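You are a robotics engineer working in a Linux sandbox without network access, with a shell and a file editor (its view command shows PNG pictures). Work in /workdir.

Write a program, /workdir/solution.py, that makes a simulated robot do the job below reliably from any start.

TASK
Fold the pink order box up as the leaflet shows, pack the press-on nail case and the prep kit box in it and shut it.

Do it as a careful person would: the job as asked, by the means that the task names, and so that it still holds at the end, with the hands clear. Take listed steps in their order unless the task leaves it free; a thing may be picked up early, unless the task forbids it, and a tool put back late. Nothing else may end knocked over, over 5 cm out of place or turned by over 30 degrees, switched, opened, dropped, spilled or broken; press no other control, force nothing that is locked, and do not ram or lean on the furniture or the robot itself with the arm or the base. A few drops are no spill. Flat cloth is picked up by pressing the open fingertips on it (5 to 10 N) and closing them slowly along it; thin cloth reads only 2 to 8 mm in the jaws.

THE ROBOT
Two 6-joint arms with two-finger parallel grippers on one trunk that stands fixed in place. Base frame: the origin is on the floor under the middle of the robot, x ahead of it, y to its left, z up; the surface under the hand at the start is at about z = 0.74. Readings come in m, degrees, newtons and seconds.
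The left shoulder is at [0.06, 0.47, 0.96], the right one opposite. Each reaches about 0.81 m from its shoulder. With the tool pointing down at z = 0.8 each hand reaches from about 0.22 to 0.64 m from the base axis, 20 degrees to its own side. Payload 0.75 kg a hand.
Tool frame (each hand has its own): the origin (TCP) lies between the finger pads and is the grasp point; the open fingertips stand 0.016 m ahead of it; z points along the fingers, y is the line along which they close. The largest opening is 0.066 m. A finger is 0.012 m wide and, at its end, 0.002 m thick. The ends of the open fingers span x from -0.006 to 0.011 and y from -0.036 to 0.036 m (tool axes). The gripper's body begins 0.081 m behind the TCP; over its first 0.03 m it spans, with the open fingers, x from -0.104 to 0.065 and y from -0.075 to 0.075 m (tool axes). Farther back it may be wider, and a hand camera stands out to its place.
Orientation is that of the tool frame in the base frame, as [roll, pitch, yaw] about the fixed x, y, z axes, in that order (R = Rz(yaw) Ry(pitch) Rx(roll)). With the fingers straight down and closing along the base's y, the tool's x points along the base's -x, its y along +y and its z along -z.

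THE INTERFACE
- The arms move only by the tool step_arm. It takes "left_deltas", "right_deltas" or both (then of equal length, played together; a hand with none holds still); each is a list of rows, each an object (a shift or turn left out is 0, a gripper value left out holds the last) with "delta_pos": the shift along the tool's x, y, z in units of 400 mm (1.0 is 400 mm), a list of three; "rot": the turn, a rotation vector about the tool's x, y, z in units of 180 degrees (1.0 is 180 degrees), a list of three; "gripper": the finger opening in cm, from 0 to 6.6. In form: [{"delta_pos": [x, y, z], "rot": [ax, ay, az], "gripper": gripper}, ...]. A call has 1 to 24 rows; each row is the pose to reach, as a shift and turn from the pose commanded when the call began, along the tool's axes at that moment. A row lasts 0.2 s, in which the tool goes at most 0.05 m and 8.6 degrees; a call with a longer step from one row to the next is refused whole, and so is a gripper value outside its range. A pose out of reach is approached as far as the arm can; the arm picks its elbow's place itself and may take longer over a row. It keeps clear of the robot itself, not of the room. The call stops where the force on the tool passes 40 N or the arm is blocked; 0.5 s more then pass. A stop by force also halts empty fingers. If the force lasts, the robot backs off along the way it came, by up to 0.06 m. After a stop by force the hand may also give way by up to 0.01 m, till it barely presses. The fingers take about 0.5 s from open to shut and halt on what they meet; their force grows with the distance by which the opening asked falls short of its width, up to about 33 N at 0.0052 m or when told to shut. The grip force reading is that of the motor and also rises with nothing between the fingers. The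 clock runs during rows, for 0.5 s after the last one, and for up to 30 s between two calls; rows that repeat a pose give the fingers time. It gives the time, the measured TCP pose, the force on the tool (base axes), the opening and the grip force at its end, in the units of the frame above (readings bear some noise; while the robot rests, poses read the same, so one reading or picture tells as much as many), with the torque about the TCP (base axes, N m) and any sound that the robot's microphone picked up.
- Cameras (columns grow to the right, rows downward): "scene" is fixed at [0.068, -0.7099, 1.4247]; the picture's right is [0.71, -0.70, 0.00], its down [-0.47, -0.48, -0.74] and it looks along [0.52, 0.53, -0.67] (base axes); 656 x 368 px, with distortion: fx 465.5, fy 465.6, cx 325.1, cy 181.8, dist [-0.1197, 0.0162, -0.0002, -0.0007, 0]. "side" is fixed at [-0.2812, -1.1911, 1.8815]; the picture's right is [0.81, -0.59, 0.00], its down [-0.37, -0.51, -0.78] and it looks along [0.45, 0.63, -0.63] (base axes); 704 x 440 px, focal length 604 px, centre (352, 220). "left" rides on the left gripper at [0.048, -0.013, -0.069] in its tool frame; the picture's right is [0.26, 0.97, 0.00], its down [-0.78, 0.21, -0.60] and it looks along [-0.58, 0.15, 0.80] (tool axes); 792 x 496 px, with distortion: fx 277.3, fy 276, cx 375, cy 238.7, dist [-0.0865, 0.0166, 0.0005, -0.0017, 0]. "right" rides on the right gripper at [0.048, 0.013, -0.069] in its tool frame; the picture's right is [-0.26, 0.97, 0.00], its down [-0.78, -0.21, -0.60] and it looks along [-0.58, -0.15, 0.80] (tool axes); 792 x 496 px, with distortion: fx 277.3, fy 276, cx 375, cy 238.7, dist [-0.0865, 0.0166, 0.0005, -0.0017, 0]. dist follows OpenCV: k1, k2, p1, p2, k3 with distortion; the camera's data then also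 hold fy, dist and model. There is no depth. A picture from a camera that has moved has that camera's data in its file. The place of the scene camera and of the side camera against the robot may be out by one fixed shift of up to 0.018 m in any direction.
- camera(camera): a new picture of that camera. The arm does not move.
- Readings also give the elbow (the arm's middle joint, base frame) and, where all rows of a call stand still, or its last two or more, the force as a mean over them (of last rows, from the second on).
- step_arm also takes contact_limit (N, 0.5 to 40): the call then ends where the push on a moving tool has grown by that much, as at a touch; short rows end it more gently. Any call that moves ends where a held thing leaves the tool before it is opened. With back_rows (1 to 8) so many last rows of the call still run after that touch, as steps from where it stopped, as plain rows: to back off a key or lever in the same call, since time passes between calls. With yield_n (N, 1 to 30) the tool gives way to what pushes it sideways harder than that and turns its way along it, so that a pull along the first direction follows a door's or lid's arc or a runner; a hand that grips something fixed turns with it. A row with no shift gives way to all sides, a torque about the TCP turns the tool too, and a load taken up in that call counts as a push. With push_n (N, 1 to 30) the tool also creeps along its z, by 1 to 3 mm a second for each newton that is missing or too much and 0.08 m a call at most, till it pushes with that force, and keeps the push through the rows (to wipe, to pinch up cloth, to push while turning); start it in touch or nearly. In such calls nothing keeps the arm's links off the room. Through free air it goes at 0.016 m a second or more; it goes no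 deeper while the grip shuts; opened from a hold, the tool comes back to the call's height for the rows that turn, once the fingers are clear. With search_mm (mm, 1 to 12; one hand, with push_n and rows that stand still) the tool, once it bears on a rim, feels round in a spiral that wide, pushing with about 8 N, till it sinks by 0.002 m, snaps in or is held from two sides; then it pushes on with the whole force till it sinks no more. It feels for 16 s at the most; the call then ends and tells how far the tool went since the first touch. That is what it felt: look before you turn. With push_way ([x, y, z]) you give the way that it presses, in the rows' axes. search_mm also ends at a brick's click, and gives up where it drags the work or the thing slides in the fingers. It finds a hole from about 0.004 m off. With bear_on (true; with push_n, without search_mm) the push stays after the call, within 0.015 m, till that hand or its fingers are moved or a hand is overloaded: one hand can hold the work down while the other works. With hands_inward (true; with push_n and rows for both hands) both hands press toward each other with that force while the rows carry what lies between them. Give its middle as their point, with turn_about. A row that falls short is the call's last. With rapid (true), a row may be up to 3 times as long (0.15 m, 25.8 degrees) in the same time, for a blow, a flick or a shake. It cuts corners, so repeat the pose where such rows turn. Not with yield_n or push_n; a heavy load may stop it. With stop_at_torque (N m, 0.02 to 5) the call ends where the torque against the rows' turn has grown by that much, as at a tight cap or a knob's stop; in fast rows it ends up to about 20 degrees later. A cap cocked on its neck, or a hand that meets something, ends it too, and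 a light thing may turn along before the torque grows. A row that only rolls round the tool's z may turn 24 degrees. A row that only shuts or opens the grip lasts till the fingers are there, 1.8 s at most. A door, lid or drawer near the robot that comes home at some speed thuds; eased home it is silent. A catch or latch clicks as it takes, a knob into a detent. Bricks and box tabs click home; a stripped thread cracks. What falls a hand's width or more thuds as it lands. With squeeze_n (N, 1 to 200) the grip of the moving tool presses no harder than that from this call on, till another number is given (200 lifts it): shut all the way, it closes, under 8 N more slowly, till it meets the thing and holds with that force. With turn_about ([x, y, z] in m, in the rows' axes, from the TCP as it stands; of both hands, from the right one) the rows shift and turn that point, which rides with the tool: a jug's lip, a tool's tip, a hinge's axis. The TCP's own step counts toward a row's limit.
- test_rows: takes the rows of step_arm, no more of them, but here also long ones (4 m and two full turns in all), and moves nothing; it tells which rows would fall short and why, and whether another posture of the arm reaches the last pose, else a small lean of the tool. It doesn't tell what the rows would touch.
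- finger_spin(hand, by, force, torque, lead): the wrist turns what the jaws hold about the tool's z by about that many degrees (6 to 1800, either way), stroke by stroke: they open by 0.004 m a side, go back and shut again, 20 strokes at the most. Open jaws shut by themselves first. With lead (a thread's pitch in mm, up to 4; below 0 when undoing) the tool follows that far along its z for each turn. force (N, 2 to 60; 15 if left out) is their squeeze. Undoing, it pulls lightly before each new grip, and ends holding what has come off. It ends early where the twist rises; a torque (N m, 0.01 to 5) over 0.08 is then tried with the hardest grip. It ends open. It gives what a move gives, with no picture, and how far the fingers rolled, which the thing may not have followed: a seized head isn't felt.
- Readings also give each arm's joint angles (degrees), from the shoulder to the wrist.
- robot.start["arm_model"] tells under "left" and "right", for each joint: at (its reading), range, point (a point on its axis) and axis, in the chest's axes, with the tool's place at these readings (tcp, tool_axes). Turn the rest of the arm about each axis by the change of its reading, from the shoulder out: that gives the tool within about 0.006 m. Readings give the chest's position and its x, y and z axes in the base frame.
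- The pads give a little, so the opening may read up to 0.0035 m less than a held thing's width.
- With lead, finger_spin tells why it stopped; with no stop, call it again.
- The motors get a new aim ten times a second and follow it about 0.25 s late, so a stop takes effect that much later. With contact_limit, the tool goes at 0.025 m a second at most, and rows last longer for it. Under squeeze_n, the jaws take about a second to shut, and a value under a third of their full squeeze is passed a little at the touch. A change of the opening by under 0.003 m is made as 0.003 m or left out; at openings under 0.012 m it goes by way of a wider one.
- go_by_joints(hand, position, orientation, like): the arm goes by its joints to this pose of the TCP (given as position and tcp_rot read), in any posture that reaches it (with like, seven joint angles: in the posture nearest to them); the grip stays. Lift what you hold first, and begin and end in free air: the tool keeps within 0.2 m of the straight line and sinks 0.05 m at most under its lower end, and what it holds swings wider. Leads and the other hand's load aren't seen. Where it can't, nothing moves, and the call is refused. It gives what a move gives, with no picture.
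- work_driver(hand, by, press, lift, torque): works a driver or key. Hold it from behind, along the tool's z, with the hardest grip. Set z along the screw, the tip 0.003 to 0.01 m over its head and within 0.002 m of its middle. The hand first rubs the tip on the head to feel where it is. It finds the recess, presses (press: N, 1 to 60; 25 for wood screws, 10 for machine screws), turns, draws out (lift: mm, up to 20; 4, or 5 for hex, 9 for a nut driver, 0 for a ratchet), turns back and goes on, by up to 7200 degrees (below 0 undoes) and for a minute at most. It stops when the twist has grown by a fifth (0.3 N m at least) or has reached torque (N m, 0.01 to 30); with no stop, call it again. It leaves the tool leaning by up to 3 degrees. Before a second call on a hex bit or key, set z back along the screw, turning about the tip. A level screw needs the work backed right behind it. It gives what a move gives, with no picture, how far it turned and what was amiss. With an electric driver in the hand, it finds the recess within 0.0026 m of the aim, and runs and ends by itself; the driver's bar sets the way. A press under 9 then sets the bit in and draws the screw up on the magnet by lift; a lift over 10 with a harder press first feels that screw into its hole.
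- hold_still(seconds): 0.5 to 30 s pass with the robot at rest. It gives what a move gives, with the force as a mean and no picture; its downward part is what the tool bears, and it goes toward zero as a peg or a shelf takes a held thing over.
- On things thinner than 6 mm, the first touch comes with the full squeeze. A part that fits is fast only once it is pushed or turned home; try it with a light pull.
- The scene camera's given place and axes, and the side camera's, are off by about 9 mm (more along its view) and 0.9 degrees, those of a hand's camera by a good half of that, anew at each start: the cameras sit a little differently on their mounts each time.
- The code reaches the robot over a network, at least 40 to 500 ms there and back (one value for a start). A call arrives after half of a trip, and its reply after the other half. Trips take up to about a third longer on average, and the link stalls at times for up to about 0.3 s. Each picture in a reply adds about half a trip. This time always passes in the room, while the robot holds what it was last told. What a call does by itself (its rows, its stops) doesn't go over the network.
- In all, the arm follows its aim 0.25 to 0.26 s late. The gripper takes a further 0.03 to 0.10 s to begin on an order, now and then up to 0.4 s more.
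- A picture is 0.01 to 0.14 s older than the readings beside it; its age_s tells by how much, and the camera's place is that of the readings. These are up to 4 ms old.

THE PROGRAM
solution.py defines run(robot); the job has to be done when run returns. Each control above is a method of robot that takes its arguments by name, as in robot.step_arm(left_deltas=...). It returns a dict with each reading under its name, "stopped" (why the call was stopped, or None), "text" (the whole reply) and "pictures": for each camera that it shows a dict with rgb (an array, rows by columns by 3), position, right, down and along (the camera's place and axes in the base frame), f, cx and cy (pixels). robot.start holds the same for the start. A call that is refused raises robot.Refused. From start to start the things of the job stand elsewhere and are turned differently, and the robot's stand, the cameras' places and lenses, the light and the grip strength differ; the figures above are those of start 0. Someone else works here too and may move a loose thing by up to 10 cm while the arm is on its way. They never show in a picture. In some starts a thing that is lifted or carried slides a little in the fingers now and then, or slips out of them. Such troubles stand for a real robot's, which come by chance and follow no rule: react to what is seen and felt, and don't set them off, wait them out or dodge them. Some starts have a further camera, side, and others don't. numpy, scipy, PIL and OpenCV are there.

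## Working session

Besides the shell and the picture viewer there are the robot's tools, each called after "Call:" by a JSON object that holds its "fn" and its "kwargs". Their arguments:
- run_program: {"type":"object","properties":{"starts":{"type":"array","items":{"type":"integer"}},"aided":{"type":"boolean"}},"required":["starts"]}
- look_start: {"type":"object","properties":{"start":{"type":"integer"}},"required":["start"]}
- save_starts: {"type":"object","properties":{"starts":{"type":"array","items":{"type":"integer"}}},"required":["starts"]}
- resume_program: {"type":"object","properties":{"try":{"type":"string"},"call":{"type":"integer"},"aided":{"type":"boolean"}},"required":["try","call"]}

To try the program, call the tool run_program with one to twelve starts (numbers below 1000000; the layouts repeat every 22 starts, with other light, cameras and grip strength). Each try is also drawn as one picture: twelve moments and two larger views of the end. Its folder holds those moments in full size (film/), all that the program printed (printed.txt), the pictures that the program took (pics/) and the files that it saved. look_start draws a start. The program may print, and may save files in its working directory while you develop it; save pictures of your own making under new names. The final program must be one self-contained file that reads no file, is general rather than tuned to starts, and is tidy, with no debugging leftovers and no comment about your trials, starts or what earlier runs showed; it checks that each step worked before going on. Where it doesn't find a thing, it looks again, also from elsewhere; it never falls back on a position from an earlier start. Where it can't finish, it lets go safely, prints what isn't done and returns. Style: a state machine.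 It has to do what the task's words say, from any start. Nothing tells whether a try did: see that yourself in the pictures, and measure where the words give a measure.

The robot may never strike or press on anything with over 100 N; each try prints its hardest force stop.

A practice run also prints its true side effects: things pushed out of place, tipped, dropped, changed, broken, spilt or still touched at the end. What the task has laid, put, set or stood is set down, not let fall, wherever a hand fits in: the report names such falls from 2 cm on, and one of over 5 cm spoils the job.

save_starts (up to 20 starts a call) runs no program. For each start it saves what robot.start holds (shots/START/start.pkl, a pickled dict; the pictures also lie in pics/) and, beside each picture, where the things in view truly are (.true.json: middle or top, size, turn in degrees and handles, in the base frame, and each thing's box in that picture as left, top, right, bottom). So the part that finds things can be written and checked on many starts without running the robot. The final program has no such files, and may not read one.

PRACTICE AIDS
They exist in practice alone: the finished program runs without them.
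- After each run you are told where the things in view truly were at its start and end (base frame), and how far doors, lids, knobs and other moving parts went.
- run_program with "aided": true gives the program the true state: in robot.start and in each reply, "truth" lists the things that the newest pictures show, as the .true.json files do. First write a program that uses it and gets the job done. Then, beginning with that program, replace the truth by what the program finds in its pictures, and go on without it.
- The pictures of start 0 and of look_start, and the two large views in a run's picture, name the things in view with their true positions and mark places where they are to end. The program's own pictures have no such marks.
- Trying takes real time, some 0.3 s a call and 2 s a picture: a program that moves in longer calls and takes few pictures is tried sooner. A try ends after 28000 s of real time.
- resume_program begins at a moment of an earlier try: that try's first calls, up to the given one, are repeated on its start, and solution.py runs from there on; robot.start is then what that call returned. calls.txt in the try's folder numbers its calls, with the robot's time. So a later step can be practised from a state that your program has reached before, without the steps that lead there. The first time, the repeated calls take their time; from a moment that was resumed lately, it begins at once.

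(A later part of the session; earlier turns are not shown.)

```bash
cd /workdir; cat src/b_vision.py
```

```text
# ---------------------------------------------------------------- pictures

class View:
    """A picture, the pose of its camera in the table frame and how far that pose may be out."""

    def __init__(self, picture, slack=(9.0, 1.0)):
        self.focal = np.array([picture["f"], picture.get("fy", picture["f"])])
        self.centre = np.array([picture["cx"], picture["cy"]])
        self.distortion = picture.get("dist", np.zeros(5))
        axes = np.column_stack([picture["right"], picture["down"], picture["along"]])
        self.camera = pose(Rotation.from_matrix(axes).as_matrix(), np.array(picture["position"]) * 1000 - TABLE_TOP)
        self.slack = slack
        self.colour = cv2.GaussianBlur(np.asarray(picture["rgb"], np.float32), (0, 0), 0.6)
        self.light = self.colour.mean(2)
        self.magenta = self.colour @ np.float32([1, -2, 1])     # a warm or cold cast hardly changes it
        self.pink = 3 * self.magenta / (np.minimum(self.light, 130) + 30)      # about 1 on the card, 0 on the table
        card = np.clip((self.pink - 0.4) / 0.2, -1, 1) * (self.light > 25)
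        lit = self.light > 0.45 * np.average(self.light, weights=(card > 0.9) + 1e-6)
        self.card = (card * (lit | (card > 0))).astype(np.float32)      # 1 on the card, -1 off it, 0 on the dark fingers

    def moved(self, camera):
        other = copy.copy(self)
        other.camera = camera
        return other

    def project(self, points):
        """Pixels of the points, and which of them lie in the picture."""
        local = apply(inverse(self.camera), points)
        x, y = np.moveaxis(local[..., :2] / np.maximum(local[..., 2:], 1e-3), -1, 0)
        k1, k2, p1, p2, k3 = self.distortion
        r2 = np.minimum(x * x + y * y, 4)
        gain = 1 + r2 * (k1 + r2 * (k2 + r2 * k3))
        pixels = np.stack([x * gain + 2 * p1 * x * y + p2 * (r2 + 2 * x * x),
                           y * gain + 2 * p2 * x * y + p1 * (r2 + 2 * y * y)], -1) * self.focal + self.centre
        inside = (pixels > 4).all(-1) & (pixels < np.array(self.light.shape[::-1]) - 5).all(-1)
        return pixels, inside & (r2 < 4) & (local[..., 2] > 15)

    def slopes(self, points, normals):
        """How far each point's pixel moves along its normal for a mm along each axis."""
        pixels = self.project(points[:, None] + np.vstack([np.zeros(3), np.eye(3) * 0.1]))[0]
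        return np.einsum("pak,pk->pa", pixels[:, 1:] - pixels[:, :1], normals) / 0.1

    @staticmethod
    def sample(image, pixels):
        pixels = np.clip(pixels, -9, 9999).astype(np.float32)
        return cv2.remap(image, pixels, None, cv2.INTER_LINEAR, borderMode=cv2.BORDER_REPLICATE)

    def plan(self, image, grid, height=0.0):
        """The image as seen from straight above on a level plane; zero where it shows nothing."""
        pixels, inside = self.project(grid.points(height))
        return (self.sample(image, pixels).T * inside.T).T


class Grid:
    """A raster on the table: columns along x, rows along y."""

    def __init__(self, centre, reach, cell):
        self.cell = cell
        self.middle = int(reach / cell)
        self.corner = np.array(centre[:2], float) - self.middle * cell
        self.shape = (2 * self.middle + 1,) * 2

    def points(self, height):
        rows, columns = np.indices(self.shape)
        return np.dstack([self.corner[0] + columns * self.cell, self.corner[1] + rows * self.cell,
                          np.full(self.shape, height)])

    def paint(self, canvas, polygon, value):
        cells = np.round((polygon[:, :2] - self.corner) / self.cell * 16).astype(np.int32)
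        cv2.fillConvexPoly(canvas, cells, value, shift=4)

    def slide(self, evidence, pattern, reach):
        """Match of the pattern with the evidence for every shift up to reach."""
        margin = int(reach / self.cell)
        padded = cv2.copyMakeBorder(evidence, *[margin] * 4, cv2.BORDER_CONSTANT, value=0)
        return cv2.matchTemplate(padded, pattern, cv2.TM_CCORR)

    def peak(self, match):
        """The best match and its shift."""
        _, best, _, cell = cv2.minMaxLoc(match)
        return best, (np.array(cell) - np.array(match.shape[::-1]) // 2) * self.cell


def summit(scores, steps):
    """Height and place, finer than a step, of the highest score in each row."""
    rows = np.arange(len(scores))
    best = np.clip(scores.argmax(1), 1, scores.shape[1] - 2)
    before, top, after = (scores[rows, best + k] for k in (-1, 0, 1))
    fine = np.clip((before - after) / np.minimum(before - 2 * top + after, -1e-6), -1, 1)
    return top, steps[best] + fine * (steps[1] - steps[0]) / 2


def camera_mount(view, mount, opening):
    """The hand camera's pose in the tool frame, corrected by where it sees the fingertips."""
    points, ways, signs = [], [], []
    for side in (1, -1):
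        near, far, outer = (np.array([x, side * (opening / 2 + y), 16])
                            for x, y in ((8.3, -0.44), (-1.35, -0.44), (8.3, 1.8)))
        for start, way, parts, sign in ((near, far - near, (0.2, 0.8), side),
                                        (outer, np.array([0.207, 0.415 * side, -1]), (2, 22), -side),
                                        (far, np.array([-0.35, 0.094 * side, -1]), (2, 22), side)):
            points += [start + way * part for part in np.linspace(*parts, 8)]
            ways += [way] * 8
            signs += [sign] * 8
    points = np.array(points)
    view = view.moved(mount)
    along = unit(view.project(points + 0.01 * np.array(ways))[0] - view.project(points)[0])
    normals = along[:, ::-1] * [-1, 1] * np.array(signs)[:, None]

    shifts = np.stack(np.meshgrid(*[np.arange(-10, 10.1, 0.8)] * 3), -1).reshape(-1, 3)
    pixels = view.project(points - shifts[:, None])[0]
    brightness = np.log(view.light + 15)
    contrast = view.sample(brightness, pixels + 2 * normals) - view.sample(brightness, pixels - 2 * normals)
    mount = shift(*shifts[np.clip(contrast, -0.2, 0.7).mean(1).argmax()]) @ mount
    steps = np.arange(-5, 5.01, 0.25)
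    for _ in range(4):
        view = view.moved(mount)
        profile = view.sample(view.light, view.project(points)[0][:, None] + normals[:, None] * steps[:, None])
        height, miss = summit(profile[:, 8:] - profile[:, :-8], steps[4:-4])
        slopes = -view.slopes(points, normals)
        weighted = slopes.T * (height > 15) / (1 + (miss / 0.8) ** 2)
        mount = shift(*np.linalg.solve(weighted @ slopes + 0.01 * np.eye(3), weighted @ miss)) @ mount
    return mount, (height > 15).mean()


# ---------------------------------------------------------------- seeing the box

class Outline:
    """Points along the card's cut edges and folds, and the panels as screens that hide them."""

    def __init__(self):
        names = list(PANELS)
        self.polygons, rows = [], []
        self.borders = np.tile([0.0, 0.0, -1.0], (len(names), 8, 1))
        self.moves = np.zeros((len(names), len(HINGES)), bool)
        for index, (name, panel) in enumerate(PANELS.items()):
            corners = np.array(panel.hinge + panel.corners + sum(panel.cuts, []), np.float32)
            hull = cv2.convexHull(corners)[:, 0].astype(float)
            middle = hull.mean(0)
            self.polygons.append(on_card(hull))
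            for k, (start, end) in enumerate(zip(hull, np.roll(hull, 1, 0))):
                out = self.outward(start, end, middle)
                self.borders[index, k] = *out, -out @ start
            lines = [(pair, index) for cut in panel.cuts for pair in zip(cut, cut[1:])]
            if panel.parent:
                parent = names.index(panel.parent)
                self.moves[index] = self.moves[parent]
                self.moves[index, index - 1] = True
                lines.append((panel.hinge, parent))
            for line, neighbour in lines:
                start, end = np.array(line, float)
                length = np.linalg.norm(end - start)
                for distance in np.linspace(3, length - 3, int(length / 6) + 1) if length > 12 else ():
                    rows.append((start + (end - start) * distance / length,
                                 self.outward(start, end, middle), index, neighbour))
        places, outs, self.panel, self.neighbour = map(np.array, zip(*rows))
        self.points, self.outs = on_card(places), np.c_[outs, np.zeros(len(outs))]
        self.fold = self.panel != self.neighbour
        self.fluted = ~self.fold & (np.abs(self.outs[:, 1]) > 0.3)     # these edges show the pale core

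    @staticmethod
    def outward(start, end, middle):
        normal = unit((end - start)[::-1] * [1, -1])
        return normal * np.sign(normal @ (start - middle))

    def hidden(self, frames, eye, points, chosen):
        turns, places = frames[:, :3, :3], frames[:, None, :3, 3]
        ends, start = (points - places) @ turns, (eye - places) @ turns
        part = (HALF_CARD - start[..., 2]) / (ends[..., 2] - start[..., 2] + 1e-9)
        hits = start + (ends - start) * part[..., None]
        hits[..., 2] = 1
        within = (hits @ self.borders.transpose(0, 2, 1)).max(2) < 0
        return (within & (part > 0) & ((1 - part) * np.linalg.norm(points - eye, axis=1) > 2 + self.fold[chosen])).any(0)

    def trace(self, view, frames, steps, chosen):
        """Score, at these steps across each visible edge point, how much the picture looks like that edge."""
        turns = frames[self.panel[chosen], :3, :3]
        points = np.einsum("pij,pj->pi", turns, self.points[chosen]) + frames[self.panel[chosen], :3, 3]
        eye = view.camera[:3, 3]
        pixels, inside = view.project(points)
        seen = inside & ~self.hidden(frames, eye, points, chosen)
        chosen, turns, points, pixels = chosen[seen], turns[seen], points[seen], pixels[seen]
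        if not len(chosen):
            return chosen, points, pixels, pixels, np.zeros((0, len(steps)))
        outs, faces = np.einsum("pij,pj->pi", turns, self.outs[chosen]), turns[:, :, 2]
        along = unit(view.project(points + np.cross(faces, outs))[0] - pixels)
        normals = along[:, ::-1] * [-1, 1]
        slopes = view.slopes(points, normals)
        sign = np.where((slopes * outs).sum(1) < 0, -1, 1)[:, None]
        normals, slopes = normals * sign, slopes * sign

        fold, fluted = self.fold[chosen], self.fluted[chosen]
        others = np.einsum("pij,pj->pi", frames[self.neighbour[chosen], :3, :3], self.outs[chosen])
        slant = (unit(eye - points) * faces).sum(1)
        facing = np.sign(slant)
        crease = fold & ((others * outs).sum(1) > cos(15)) & (facing > 0)
        rim = ~fold | ((slopes * others).sum(1) < 0)
        surface = HALF_CARD * facing * (slopes * faces).sum(1)
        start = np.select([crease | fluted, fold], [surface, HALF_CARD * np.linalg.norm(slopes, axis=1)], np.abs(surface))

        def across(image, distance, origin=start):
            return view.sample(image, pixels[:, None] + normals[:, None] * (origin[:, None] + steps + distance)[..., None])

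        inner, outer = across(view.pink, -3), across(view.pink, 4)
        off_card = (inner > 0.45) & (outer < 0.45) & (across(view.light, 4) > 32)
        drop = (across(view.magenta, -1) - across(view.magenta, 1)) * off_card
        flanks = np.minimum(inner, outer)
        core = 30 * (flanks - across(view.pink, 0, 0 * start)) * (flanks > 0.45)
        banks = across(view.light, -3), across(view.light, 3)
        groove = (3 * (np.minimum(*banks) - across(view.light, 0)) - np.abs(np.subtract(*banks))) * (flanks > 0.45)
        distinct = rim & (fold | (np.abs(slant) > 0.1))     # a panel seen edge-on has its outline on its own fold
        scores = np.maximum.reduce([drop * distinct[:, None], core * fluted[:, None], groove * crease[:, None]])
        keep = rim | crease
        return chosen[keep], points[keep], pixels[keep], normals[keep], scores[keep]


OUTLINE = Outline()
EVERY_POINT = np.arange(len(OUTLINE.points))
Fit = namedtuple("Fit", "box views support share certainty")


def polygons_of(box):
    return [apply(frame, polygon) for frame, polygon in zip(box.frames(), OUTLINE.polygons)]


def locate_box(views, box, reach, turn):
    """Shift and turn the box on the table to where its silhouette covers the most pink."""
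    grid = Grid(box.place[:3, 3], 340 + reach, 4.0)
    plans = [view.plan(view.card, grid) for view in views]
    best = (-np.inf, box)
    for yaw in np.arange(-turn, turn + 1, 3):
        turned = box.changed(place=box.place @ flat_pose(0, 0, yaw))
        polygons, match = polygons_of(turned), 0
        for view, plan in zip(views, plans):
            eye, pattern = view.camera[:3, 3], np.zeros(grid.shape, np.float32)
            for polygon in polygons:
                grid.paint(pattern, eye + (polygon - eye) * eye[2] / np.maximum(eye[2] - polygon[:, 2:], 20), 1)
            match = match + grid.slide(plan, pattern, reach)
        score, move = grid.peak(match)
        if score > best[0]:
            best = (score, turned.changed(place=shift(*move) @ turned.place))
    return best[1]


def support(views, box, chosen=EVERY_POINT, blur=1.5):
    """How many of the chosen edge points the pictures bear out."""
    frames, steps = box.frames(), np.linspace(-blur, blur, 5)
    scores = [OUTLINE.trace(view, frames, steps, chosen)[4] for view in views]
    return sum(np.clip((score.max(1) - 5) / 15, 0, 1).sum() for score in scores)


def coverage(views, box):
    """How much pink, less how much else, lies within the box's silhouette; weighted to compare with its support."""
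    polygons, total = polygons_of(box), 0.0
    for view in views:
        card = view.card[::3, ::3]
        silhouette = np.zeros(card.shape, np.uint8)
        corners = np.round(np.clip(view.project(np.vstack(polygons))[0], -3000, 3000) * 16 / 3).astype(np.int32)
        for polygon in np.split(corners, np.cumsum([len(polygon) for polygon in polygons])[:-1]):
            cv2.fillConvexPoly(silhouette, polygon, 1, shift=4)
        total += card[silhouette > 0].sum()
    return total / 8


def lit_points(views, box):
    """How many edge points the pictures should show; those behind the dark fingers do not count."""
    traces = [OUTLINE.trace(view, box.frames(), np.zeros(1), EVERY_POINT)[2] for view in views]
    return 1 + sum((view.sample(view.light, pixels[:, None]) > 40).sum()
                   for view, pixels in zip(views, traces) if len(pixels))


def search_hinge(views, box, name, span):
    """Try one hinge at all angles within the span."""
    chosen = EVERY_POINT[OUTLINE.moves[OUTLINE.neighbour, HINGES.index(name)]]
    angles = np.arange(span[0], span[1] + 1, 2.5)
    return max((box.changed({name: angle}) for angle in angles),
               key=lambda other: support(views, other, chosen, 2.0) + coverage(views, other)
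               - 0.03 * abs(other.angles[name] - box.angles[name]))


def refine_box(views, box, reaches, place_slack=(15, 5), hinge_slack=4.0, lifted=False):
    """Fit the box's pose and hinges, and small corrections of the cameras, to the edges nearby."""
    def spread(millimetres, degrees):
        return [millimetres] * 3 + [np.radians(degrees)] * 3

    slack = np.array(spread(*place_slack) + [np.radians(hinge_slack)] * len(HINGES)
                     + sum((spread(*view.slack) for view in views), []))
    if not lifted:
        slack[2:5] = 0.2, 0.001, 0.001
    total, first_camera = np.zeros(len(slack)), 6 + len(HINGES)
    for reach in reaches:
        frames, steps = box.frames(), np.arange(-reach, reach + 0.01, 0.5)
        lines = np.array([apply(frame, HINGE_LINES[name]) for frame, name in zip(frames[1:], HINGES)])
        axes = unit(lines[:, 1] - lines[:, 0])
        slopes, misses = [], []
        for index, view in enumerate(views):
            chosen, points, _, normals, scores = OUTLINE.trace(view, frames, steps, EVERY_POINT)
            height, miss = summit(scores, steps)
            good = (height > 9) & ((reach <= 12) | ~OUTLINE.fold[chosen])
            chosen, points, slope = chosen[good], points[good], view.slopes(points, normals)[good]
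            rows = np.zeros((len(points), len(slack)))
            rows[:, :6] = np.c_[slope, np.cross(points - box.place[:3, 3], slope)]
            rows[:, 6:first_camera] = (np.einsum("phk,pk->ph", np.cross(axes, points[:, None] - lines[:, 0]), slope)
                                       * OUTLINE.moves[OUTLINE.panel[chosen]])
            rows[:, first_camera + 6 * index:][:, :6] = -np.c_[slope, np.cross(points - view.camera[:3, 3], slope)]
            slopes.append(rows)
            misses.append(miss[good])
        slopes, misses, step = np.vstack(slopes), np.concatenate(misses), np.zeros(len(slack))
        noise = max(reach / 3, 1.5)
        for scale in (4, 2, 1, 1):
            weighted = slopes.T / (1 + ((misses - slopes @ step) / (scale * noise / 2)) ** 2) / noise ** 2
            certainty = weighted @ slopes + np.diag(slack ** -2)
            step = np.linalg.solve(certainty, weighted @ misses - total / slack ** 2)
        total += step

        def corrected(frame, change):
            return pose(rotation(change[3:6]) @ frame[:3, :3], frame[:3, 3] + change[:3])

        turned = {name: box.angles[name] + np.degrees(change) for name, change in zip(HINGES, step[6:])}
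        box = box.changed(turned, corrected(box.place, step))
        views = [view.moved(corrected(view.camera, step[first_camera + 6 * index:])) for index, view in enumerate(views)]
    borne_out = support(views, box)
    return Fit(box, views, borne_out, borne_out / lit_points(views, box), weighted @ slopes)


def resect(view, blank):
    """Where the camera stands against the flat blank, or None; it may be tilted by some degrees more than is known."""
    def guesses():
        yield view
        for tilt in [(0, 0)] + [(size * cos(way), size * sin(way)) for size in (3, 6) for way in range(0, 360, 60)]:
            tilted = view.moved(pivot(rotation(np.radians([*tilt, 0])), view.camera[:3, 3]) @ view.camera)
            yield tilted.moved(blank.place @ inverse(locate_box([tilted], blank, 120, 15).place) @ tilted.camera)

    best = None
    for guess in guesses():
        fit = refine_box([guess], blank, (24, 20, 12, 12, 8, 5, 4, 3), (0.01, 0.01), 0.01)
        best = fit if best is None or fit.support > best.support else best
        if best.share > 0.78 and best.support > 120:
            break
    return best if best.share > 0.6 and best.support > 100 else None


def recognise_box(views, box, spans):
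    """The box as the pictures show it, or None. The spans give the range of each hinge that may have turned far."""
    def merit(fit):
        return fit.support + coverage(fit.views, fit.box)

    def fit_from(guess):
        rough = [refine_box(views, start, (20, 12, 8, 5), hinge_slack=1.5)
                 for start in (guess, locate_box(views, guess, 130, 15))]
        guess = max(rough, key=merit).box.changed({name: guess.angles[name] for name in spans})
        for name, span in [*spans.items()] * 2:
            guess = search_hinge(views, guess, name, span)
        return refine_box(views, guess, (8, 5, 4, 3))

    guesses = [box.changed({name: part * box.angles[name] for name in spans}) for part in (1, 0.5, 0)]
    best = max(map(fit_from, guesses if spans else [box]), key=merit)
    return best.box if best.share > 0.45 and best.support > 120 else None
```

```bash
cd /workdir; cat src/c_things.py src/d_arms.py
```

```text
# ---------------------------------------------------------------- seeing the loose things

Kind = namedtuple("Kind", "name width length height top margin feature pattern grain threshold")


def case_pattern(x, y):
    """Ten crimson nails, shorter toward the ends of their row, on a lilac strip."""
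    along = (x + 7) / (10.8 - 0.06 * np.abs(y))
    half_width = 4.2 * np.sqrt(np.clip(np.minimum(1 - np.maximum(along, 0) ** 1.6, 6 * (along + 1)), 0, 1))
    nails = (np.abs(wrap(y - 5.1, 10.2)) < half_width) & (np.abs(y) < 51)
    return nails + 0.25 * ((np.abs(x + 7) < 16.5) & (np.abs(y) < 52))


def kit_pattern(x, y):
    return 1.0 * ((np.abs(x) < 21) & (np.abs(y) < 45))


def board_pattern(x, y):
    """A bright rim inside a dark one."""
    outside = np.maximum(np.abs(x) - 77, np.abs(y) - 82)
    return -np.sign(outside) * np.clip(1.3 - np.abs(outside) / 8, 0, 1)


def local_contrast(view):
    brightness = np.log(np.maximum(view.light, 35))
    return np.clip(brightness - cv2.GaussianBlur(brightness, (0, 0), 6), -0.06, 0.06)


CASE = Kind("nail case", 52, 112, 15, 19, 0, lambda view: np.clip(view.pink, 0, 4), case_pattern, 0.4, 0.6)
KIT = Kind("prep kit box", 42, 90, 16, 20, 8, lambda view: np.clip(-view.pink, -0.2, 1.2), kit_pattern, 0.2, 0.6)
BOARD = Kind("board", 160, 170, 6, 6, 8, local_contrast, board_pattern, 0.01, 0.3)


def likeness(image, pattern, grain):
    """Correlation of the pattern with each window of the image; contrast below the grain counts for little."""
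    pattern = (pattern - pattern.mean()) / pattern.std() / pattern.size
    window = np.full_like(pattern, 1 / pattern.size)
    mean, square = (cv2.matchTemplate(layer, window, cv2.TM_CCORR) for layer in (image, image * image))
    return cv2.matchTemplate(image, pattern, cv2.TM_CCORR) / np.sqrt(np.maximum(square - mean ** 2, 0) + grain ** 2)


def match_thing(view, feature, kind, near, reach, cell, yaws):
    half = np.array([kind.width, kind.length]) / 2 + kind.margin
    x, y = np.meshgrid(*[np.arange(-int(size / cell) - 1 / 3, int(size / cell) + 0.5, 1 / 3) * cell for size in half])
    pattern = cv2.resize(kind.pattern(x, y).astype(np.float32), None, fx=1 / 3, fy=1 / 3, interpolation=cv2.INTER_AREA)
    grid = Grid(near, np.linalg.norm(half) + reach, cell)
    plan = view.plan(feature, grid, kind.top)
    matches = []
    for yaw in yaws:
        turned = cv2.warpAffine(plan, cv2.getRotationMatrix2D((grid.middle, grid.middle), float(yaw), 1), grid.shape)
        score, move = grid.peak(likeness(turned, pattern, kind.grain))
        matches.append((score, flat_pose(*near[:2], yaw) @ shift(*move)))
    return max(matches, key=lambda match: match[0])


def find_thing(views, kind, near, reach):
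    """The pose on the table of a thing that lies within reach of a point, or None."""
    matches = []
    for view in views:
        feature = kind.feature(view)
        _, rough = match_thing(view, feature, kind, near, reach, 2.5, np.arange(-90, 90, 4))
        yaws = yaw_of(rough) + np.add.outer([0, 180], np.arange(-4, 4.1, 1)).ravel()
        matches.append(match_thing(view, feature, kind, rough[:3, 3], 12, 1.0, yaws))
    score, place = max(matches, key=lambda match: match[0])
    return place if score > kind.threshold else None


# ---------------------------------------------------------------- the arms

FINGERTIP = np.array([3.5, 0.0, 16.0])      # midway between the fingertips, in the tool frame
WRIST = 200                                 # how far the wrist's centre lies behind the TCP
FINGERS_DOWN = np.diag([-1.0, 1.0, -1.0])
WIDE_OPEN, FULL_SQUEEZE = 66, 200
NO_FORCE = np.zeros(3)
JOINTS = [0, 1, 3, 4, 5, 6]                 # the third joint of the readings never turns
STIFFNESS = np.array([200, 265, 240, 50, 140, 10]) * 1000.0     # N mm per radian
FRICTION = np.radians([0.18, 1.08, 0.53, 0.15, 0.3, 0.15])      # how far a joint trails its aim
DROOP = np.radians([0, -0.52, 0.08, 0, 0, 0])
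LEEWAY = np.radians([0.08, 0.35, 0.2, 0, 0.1, 0])               # how far the last two may be adapted

# An arm's errors: joint zeros (6), sag (3), tool place (3), camera tilt (3), base tilt (3), base place (3).
USUAL_ERRORS = np.r_[np.zeros(6), np.radians([0.2, -0.7, -0.4]), np.zeros(12)]
ERROR_SPREAD = np.r_[np.radians([0.7, 0.7, 0.9, 1.2, 1.5, 3, 0.4, 0.7, 0.4]), 1.5, 1.5, 2,
                     np.radians([0.4] * 3 + [0.25] * 3), 2, 2, 2]


def tip(point, turn, finger=0.0):
    """The tool pose that puts a fingertip, so far along the tool's y from the middle, on the point."""
    return pose(turn, np.asarray(point, float) - turn @ (FINGERTIP + finger * Y))


def pressing(tool, force):
    return tool, -force * Z


def lean(hand, tilt, spin, heading=0):
    """Fingers down and tilted toward the other arm; the jaws close across that way at spin 0, along it at 90."""
    return about(Z, heading - 90 * hand) @ about(Y, -tilt) @ FINGERS_DOWN @ about(Z, -hand * spin)


def tool_axes(fingers, camera_side):
    z = unit(fingers)
    x = unit(camera_side - z * (camera_side @ z))
    return np.column_stack([x, np.cross(z, x), z])


class Arm:
    """One arm: where its hand really is, and what to command so that it gets where it should."""

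    def __init__(self, start, hand):
        self.name = NAME[hand]
        model = start["arm_model"][self.name]
        chest = pose(np.array(start["chest axes"]).T, np.array(start["chest position"]) * 1000 - TABLE_TOP)
        self.zero, self.limits = (np.radians(np.array(model[key])[JOINTS]) for key in ("at", "range"))
        self.centres = apply(chest, np.array([model["point"][joint] for joint in JOINTS]) * 1000)
        self.axes = unit(np.array([model["axis"][joint] for joint in JOINTS]) @ chest[:3, :3].T)
        self.tool = chest @ pose(Rotation.from_matrix(np.array(model["tool_axes"]).T).as_matrix(),
                                 np.array(model["tcp"]) * 1000)
        self.errors, self.friction, self.droop = USUAL_ERRORS, FRICTION, DROOP
        self.read(start)
        self.mount = inverse(self.reading) @ View(start["pictures"][self.name]).camera
        self.command = self.wanted = self.reading
        self.grip = WIDE_OPEN
        self.planned, self.force, self.windup, self.trend = self.joints, NO_FORCE, np.zeros(6), np.zeros(6)

    def chain(self, joints):
        """The tool's pose by the maker's model, and the joints' axes and centres."""
        frame, axes, centres = np.eye(4), [], []
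        for axis, centre, angle in zip(self.axes, self.centres, joints - self.zero):
            axes.append(frame[:3, :3] @ axis)
            centres.append(apply(frame, centre))
            frame = frame @ pivot(rotation(axis * angle), centre)
        return frame @ self.tool, np.array(axes), np.array(centres)

    def jacobian(self, joints, point=np.zeros(3)):
        tool, axes, centres = self.chain(joints)
        return np.vstack([np.cross(axes, apply(tool, point) - centres).T, axes.T])

    def read(self, reply):
        """Take in a reply; the joint angles are sharpened by the finer reading of the tool's pose."""
        turn = Rotation.from_euler("xyz", reply[self.name + "_tcp_rot"], degrees=True).as_matrix()
        self.reading = pose(turn, np.array(reply[self.name + "_position"]) * 1000 - TABLE_TOP)
        self.opening = reply[self.name + "_gripper_width"] * 1000
        joints = np.radians(np.array(reply[self.name + "_joint angles"])[JOINTS])
        weights = np.array([10, 10, 10, 1500, 1500, 1500])
        slopes = np.vstack([self.jacobian(joints) * weights[:, None], 1000 * np.eye(6)])
        misses = np.r_[offset(self.chain(joints)[0], self.reading) * weights, np.zeros(6)]
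        self.joints = joints + np.linalg.lstsq(slopes, misses, rcond=None)[0]

    def actual(self, joints, errors=None):
        """The true pose of the tool at these joint readings."""
        errors = self.errors if errors is None else errors
        tool, axes, centres = self.chain(joints)
        levers = [(centres[4] - centres[1]) / 400, (centres[4] - centres[2]) / 300, tool[:3, 2]]
        sag = np.zeros(6)
        sag[[1, 2, 4]] = errors[6:9] * np.cross(levers, axes[[1, 2, 4]])[:, 2]
        base = shift(*errors[18:21]) @ pivot(rotation(errors[15:18]), centres[1])
        return base @ self.chain(joints + errors[:6] + sag)[0] @ shift(*errors[9:12])

    def camera(self, joints, errors=None):
        errors = self.errors if errors is None else errors
        return self.actual(joints, errors) @ pivot(rotation(errors[12:15]), FINGERTIP) @ self.mount

    def solve(self, goal, joints):
        for _ in range(40):
            miss = offset(self.actual(joints), goal) * [1, 1, 1, 500, 500, 500]
            if np.abs(miss).max() < 0.03:
                break
            slopes = self.jacobian(joints) * np.array([1, 1, 1, 500, 500, 500])[:, None]
            step = slopes.T @ np.linalg.solve(slopes @ slopes.T + 5 * np.eye(6), miss)
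            joints = joints + step * min(1, 0.3 / np.abs(step).max())
        return joints, np.abs(miss).max()

    def allowed(self, joints, miss):
        inside = (joints > self.limits[:, 0] + 0.02) & (joints < self.limits[:, 1] - 0.02)
        if miss > 2 or not inside.all() or joints[2] < 0.3:
            raise Setback(f"the {self.name} arm cannot reach its place")
        return joints

    def posture(self, goal):
        """Joint angles for a pose far from the present one."""
        hanging = pose(FINGERS_DOWN, apply(goal, -WRIST * Z) - WRIST * Z)
        joints, miss = self.solve(goal, self.solve(hanging, self.zero)[0])
        return self.allowed(wrap(joints, 2 * np.pi), miss)

    def aim(self, goal, force):
        """The command under which the soft joints settle at the goal while the fingertip pushes with this force."""
        joints = self.allowed(*self.solve(goal, self.planned))
        windup = self.jacobian(joints, FINGERTIP)[:3].T @ force / STIFFNESS
        self.trend = np.clip(self.trend + (joints + windup - self.planned - self.windup) / np.radians(0.08), -1, 1)
        self.planned, self.windup, self.force = joints, windup, force
        self.wanted = self.chain(joints + windup + self.trend * self.friction + self.droop)[0]
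        return self.wanted

    def adapt(self, before):
        """After a move through free air, adapt friction and droop to how far each joint fell short."""
        telling = (np.abs(self.trend) > 0.99) & ((self.joints - before) * self.trend > np.radians(0.1))
        short = np.clip((self.planned - self.joints) * telling, -0.02, 0.02) / 4
        self.friction = np.clip(self.friction + short * self.trend, FRICTION - LEEWAY, FRICTION + LEEWAY)
        self.droop = np.clip(self.droop + short, DROOP - LEEWAY, DROOP + LEEWAY)

    def forget_plan(self):
        self.planned, self.force, self.windup, self.wanted = self.joints, NO_FORCE, np.zeros(6), self.command
        self.trend = np.clip(-self.droop / self.friction, -1, 1)

    def goal(self):
        return self.actual(self.planned)

    def hand(self):
        return self.actual(self.joints)


class Rig:
    """Both arms and the cameras."""

    def __init__(self, robot):
        self.robot = robot
        self.arms = {hand: Arm(robot.start, hand) for hand in NAME}
        self.heard = ""

    def take_in(self, reply):
        for arm in self.arms.values():
            arm.read(reply)
        self.heard += str(reply.get("heard") or "")

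    def wait(self, seconds):
        self.take_in(self.robot.hold_still(seconds=seconds))

    def view(self, hand, slack=(1.5, 0.4)):
        arm = self.arms[hand]
        picture = self.robot.camera(camera=arm.name)["pictures"][arm.name]
        return View(picture, slack).moved(arm.camera(arm.joints))

    def move(self, paths, grips=None, pace=25, rest=1, squeeze=None, carrying=False):
        """Play a list of poses, or of (pose, force) pairs, for each hand given; pace is in mm per row."""
        steps = {hand: self.subdivide(self.arms[hand], path, pace) for hand, path in paths.items()}
        rows = [{hand: self.arms[hand].command for hand in paths}]
        try:
            for index in range(max(map(len, steps.values())) + rest):
                row = {hand: self.arms[hand].aim(*own[min(index, len(own) - 1)]) for hand, own in steps.items()}
                rows += self.bridge(rows[-1], row)
        except Setback:
            for hand in paths:
                self.arms[hand].forget_plan()
            raise
        grips = {hand: grip for hand, grip in (grips or {}).items() if grip is not None}
        for hand, grip in grips.items():
            self.arms[hand].grip = grip
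        self.send(rows[1:], grips, {} if squeeze is None else {"squeeze_n": squeeze}, carrying)

    @staticmethod
    def subdivide(arm, path, pace):
        steps = [(arm.goal(), arm.force)]
        for waypoint in path:
            start, first_force = steps[-1]
            end, last_force = waypoint if isinstance(waypoint, tuple) else (waypoint, NO_FORCE)
            length, angle = apart(start, end)
            count = int(max(length / pace, angle / 6, np.linalg.norm(last_force - first_force) / 4) * 0.999) + 1
            steps += [(between(start, end, part), first_force + (last_force - first_force) * part)
                      for part in np.arange(1, count + 1) / count]
        return steps[1:]

    @staticmethod
    def bridge(first, last):
        """Rows that lead from one row to another in steps that the robot accepts."""
        count = int(max(np.max(np.divide(apart(first[hand], last[hand]), (47, 8.2))) for hand in last)) + 1
        return [{hand: between(first[hand], last[hand], part) for hand in last}
                for part in np.arange(1, count + 1) / count]

    def send(self, rows, grips, options, carrying):
        interruptions = 0
        while rows:
            call = {NAME[hand] + "_deltas": [self.delta(hand, row[hand], grips.get(hand)) for row in rows[:24]]
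                    for hand in rows[0]}
            reply = self.robot.step_arm(**call, **options)
            self.take_in(reply)
            if any("out of reach" in key for key in reply):
                self.resume_control()
                raise Setback("an arm fell short of its place")
            if not reply["stopped"]:
                for hand, command in rows[:24][-1].items():
                    self.arms[hand].command = command
                rows = rows[24:]
                continue

            # A stop sets the commands of both arms to where they stand.
            for arm in self.arms.values():
                arm.command = arm.reading
            interruptions += 1
            stop = re.search(r"row (\d+).*held thing", reply["stopped"])
            if carrying or not stop or interruptions > 4:
                for arm in self.arms.values():
                    arm.forget_plan()
                raise Setback(reply["stopped"])
            still = {hand: arm.wanted for hand, arm in self.arms.items()}
            rows = [{**still, **row} for row in rows[int(stop.group(1)) - 1:]]
            rows[:1] = self.bridge({hand: arm.command for hand, arm in self.arms.items()}, rows[0])

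    def resume_control(self):
        """Command each arm outright to where it stands, when it is not known what it was last told."""
        for arm in self.arms.values():
            arm.command = arm.reading
            try:
                self.take_in(self.robot.go_by_joints(
                    hand=arm.name, position=((arm.command[:3, 3] + TABLE_TOP) / 1000).tolist(),
                    orientation=Rotation.from_matrix(arm.command[:3, :3]).as_euler("xyz", degrees=True).tolist(),
                    like=np.insert(np.degrees(arm.joints), 2, 0).tolist()))
            except self.robot.Refused as reason:
                print(f"The {arm.name} arm goes on from its reading: {reason}")
            arm.forget_plan()

    def delta(self, hand, command, grip):
        step = inverse(self.arms[hand].command) @ command
        row = {"delta_pos": (step[:3, 3] / 400).tolist(), "rot": (rotvec(step[:3, :3]) / np.pi).tolist()}
        return row if grip is None else {**row, "gripper": float(grip) / 10}

    def travel(self, goals, height, grips=None):
        """Lift each hand to its height(hand), swing it over by its joints and lower it to its goal."""
        def raised(hand, tool):
            return shift(z=max(height(hand) - apply(tool, FINGERTIP)[2], 0)) @ tool

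        bearing = {hand: self.arms[hand].goal() for hand in goals if self.arms[hand].force.any()}
        if bearing:     # jaws that open down there would drag the card along
            self.move({hand: [tool, raised(hand, tool)] for hand, tool in bearing.items()}, rest=0)
        paths = {}
        for hand, goal in goals.items():
            arm = self.arms[hand]
            first = arm.allowed(*arm.solve(raised(hand, arm.goal()), arm.planned))
            last = arm.posture(raised(hand, goal))
            length, angle = apart(arm.actual(first), arm.actual(last))
            count = int(max(length / 38, angle / 7.5, np.degrees(np.abs(last - first).max()) / 10)) + 2
            paths[hand] = [raised(hand, arm.actual(joints)) for joints in np.linspace(first, last, count)] + [goal]
        before = {hand: self.arms[hand].joints for hand in goals}
        self.move(paths, grips, pace=42, rest=2)
        for hand in goals:
            self.arms[hand].adapt(before[hand])

    def press(self, touches, force, height):
        """Set the shut fingers down at these poses with this force; return the poses where they came to bear."""
        self.travel({hand: shift(z=20) @ tool for hand, tool in touches.items()}, height, dict.fromkeys(touches, 0))
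        self.move({hand: [tool, pressing(tool, force)] for hand, tool in touches.items()}, pace=8)
        misses = {hand: (self.arms[hand].hand() - tool)[2, 3] for hand, tool in touches.items()}
        if max(map(abs, misses.values())) > 9:
            raise Setback("the fingers do not bear where they should")
        if max(map(abs, misses.values())) > 2.5:
            touches = {hand: shift(z=misses[hand]) @ tool for hand, tool in touches.items()}
            self.move({hand: [pressing(tool, force)] for hand, tool in touches.items()})
        return touches


class Calibration:
    """Learns the arms' errors from hand camera pictures of the flat blank."""

    def __init__(self, rig):
        self.rig = rig
        self.mounts = {hand: [] for hand in NAME}
        self.sightings = []
        self.lay = 0            # counts the places where the blank has lain

    def count(self, hand):
        return sum(sighting[0] == hand for sighting in self.sightings)

    def sight(self, hand, blank):
        """Take one more picture into account, and return the blank where it now seems to lie."""
        arm, known = self.rig.arms[hand], self.count(hand) >= 2
        view = self.rig.view(hand, (10, 3))
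        mount, clarity = camera_mount(view, arm.mount, arm.opening)
        if clarity > 0.6:
            self.mounts[hand].append(mount[:3, 3])
            arm.mount = pose(mount[:3, :3], np.median(self.mounts[hand], 0))
        view = view.moved(arm.camera(arm.joints))
        fit = resect(view, blank)
        if fit is None:
            return blank
        camera = inverse(blank.place) @ fit.views[0].camera
        if apart(view.camera @ inverse(camera), blank.place)[0] > (20 if known else 70):
            self.lay += 1
        doubt = np.linalg.inv(fit.certainty[-6:, -6:] + 1e-6 * np.eye(6)) + np.diag([0.5 ** 2] * 3 + [0.002 ** 2] * 3)
        self.sightings.append((hand, arm.joints, camera, np.linalg.inv(np.linalg.cholesky(doubt)), self.lay))
        return blank.changed(place=self.adjust()[self.lay])

    def adjust(self):
        """Fit the errors of both arms, and the places where the blank has lain, to all sightings."""
        arms, lays = self.rig.arms, {}
        for hand, joints, camera, _, lay in self.sightings:
            guess = arms[hand].camera(joints) @ inverse(camera)
            lays[lay] = *guess[:2, 3], yaw_of(guess)

        def unpack(values):
            errors = dict(zip(arms, USUAL_ERRORS + values[:42].reshape(2, 21) * ERROR_SPREAD))
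            return errors, {lay: flat_pose(*row) for lay, row in zip(lays, values[42:].reshape(-1, 3))}

        def misses(values):
            errors, places = unpack(values)
            return np.concatenate([values[:42]] + [
                weights @ offset(places[lay] @ camera, arms[hand].camera(joints, errors[hand]))
                for hand, joints, camera, weights, lay in self.sightings])

        start = [(arm.errors - USUAL_ERRORS) / ERROR_SPREAD for arm in arms.values()] + list(lays.values())
        errors, places = unpack(least_squares(misses, np.concatenate(start), method="lm", max_nfev=200).x)
        for hand, arm in arms.items():
            arm.errors = errors[hand]
        return places
```

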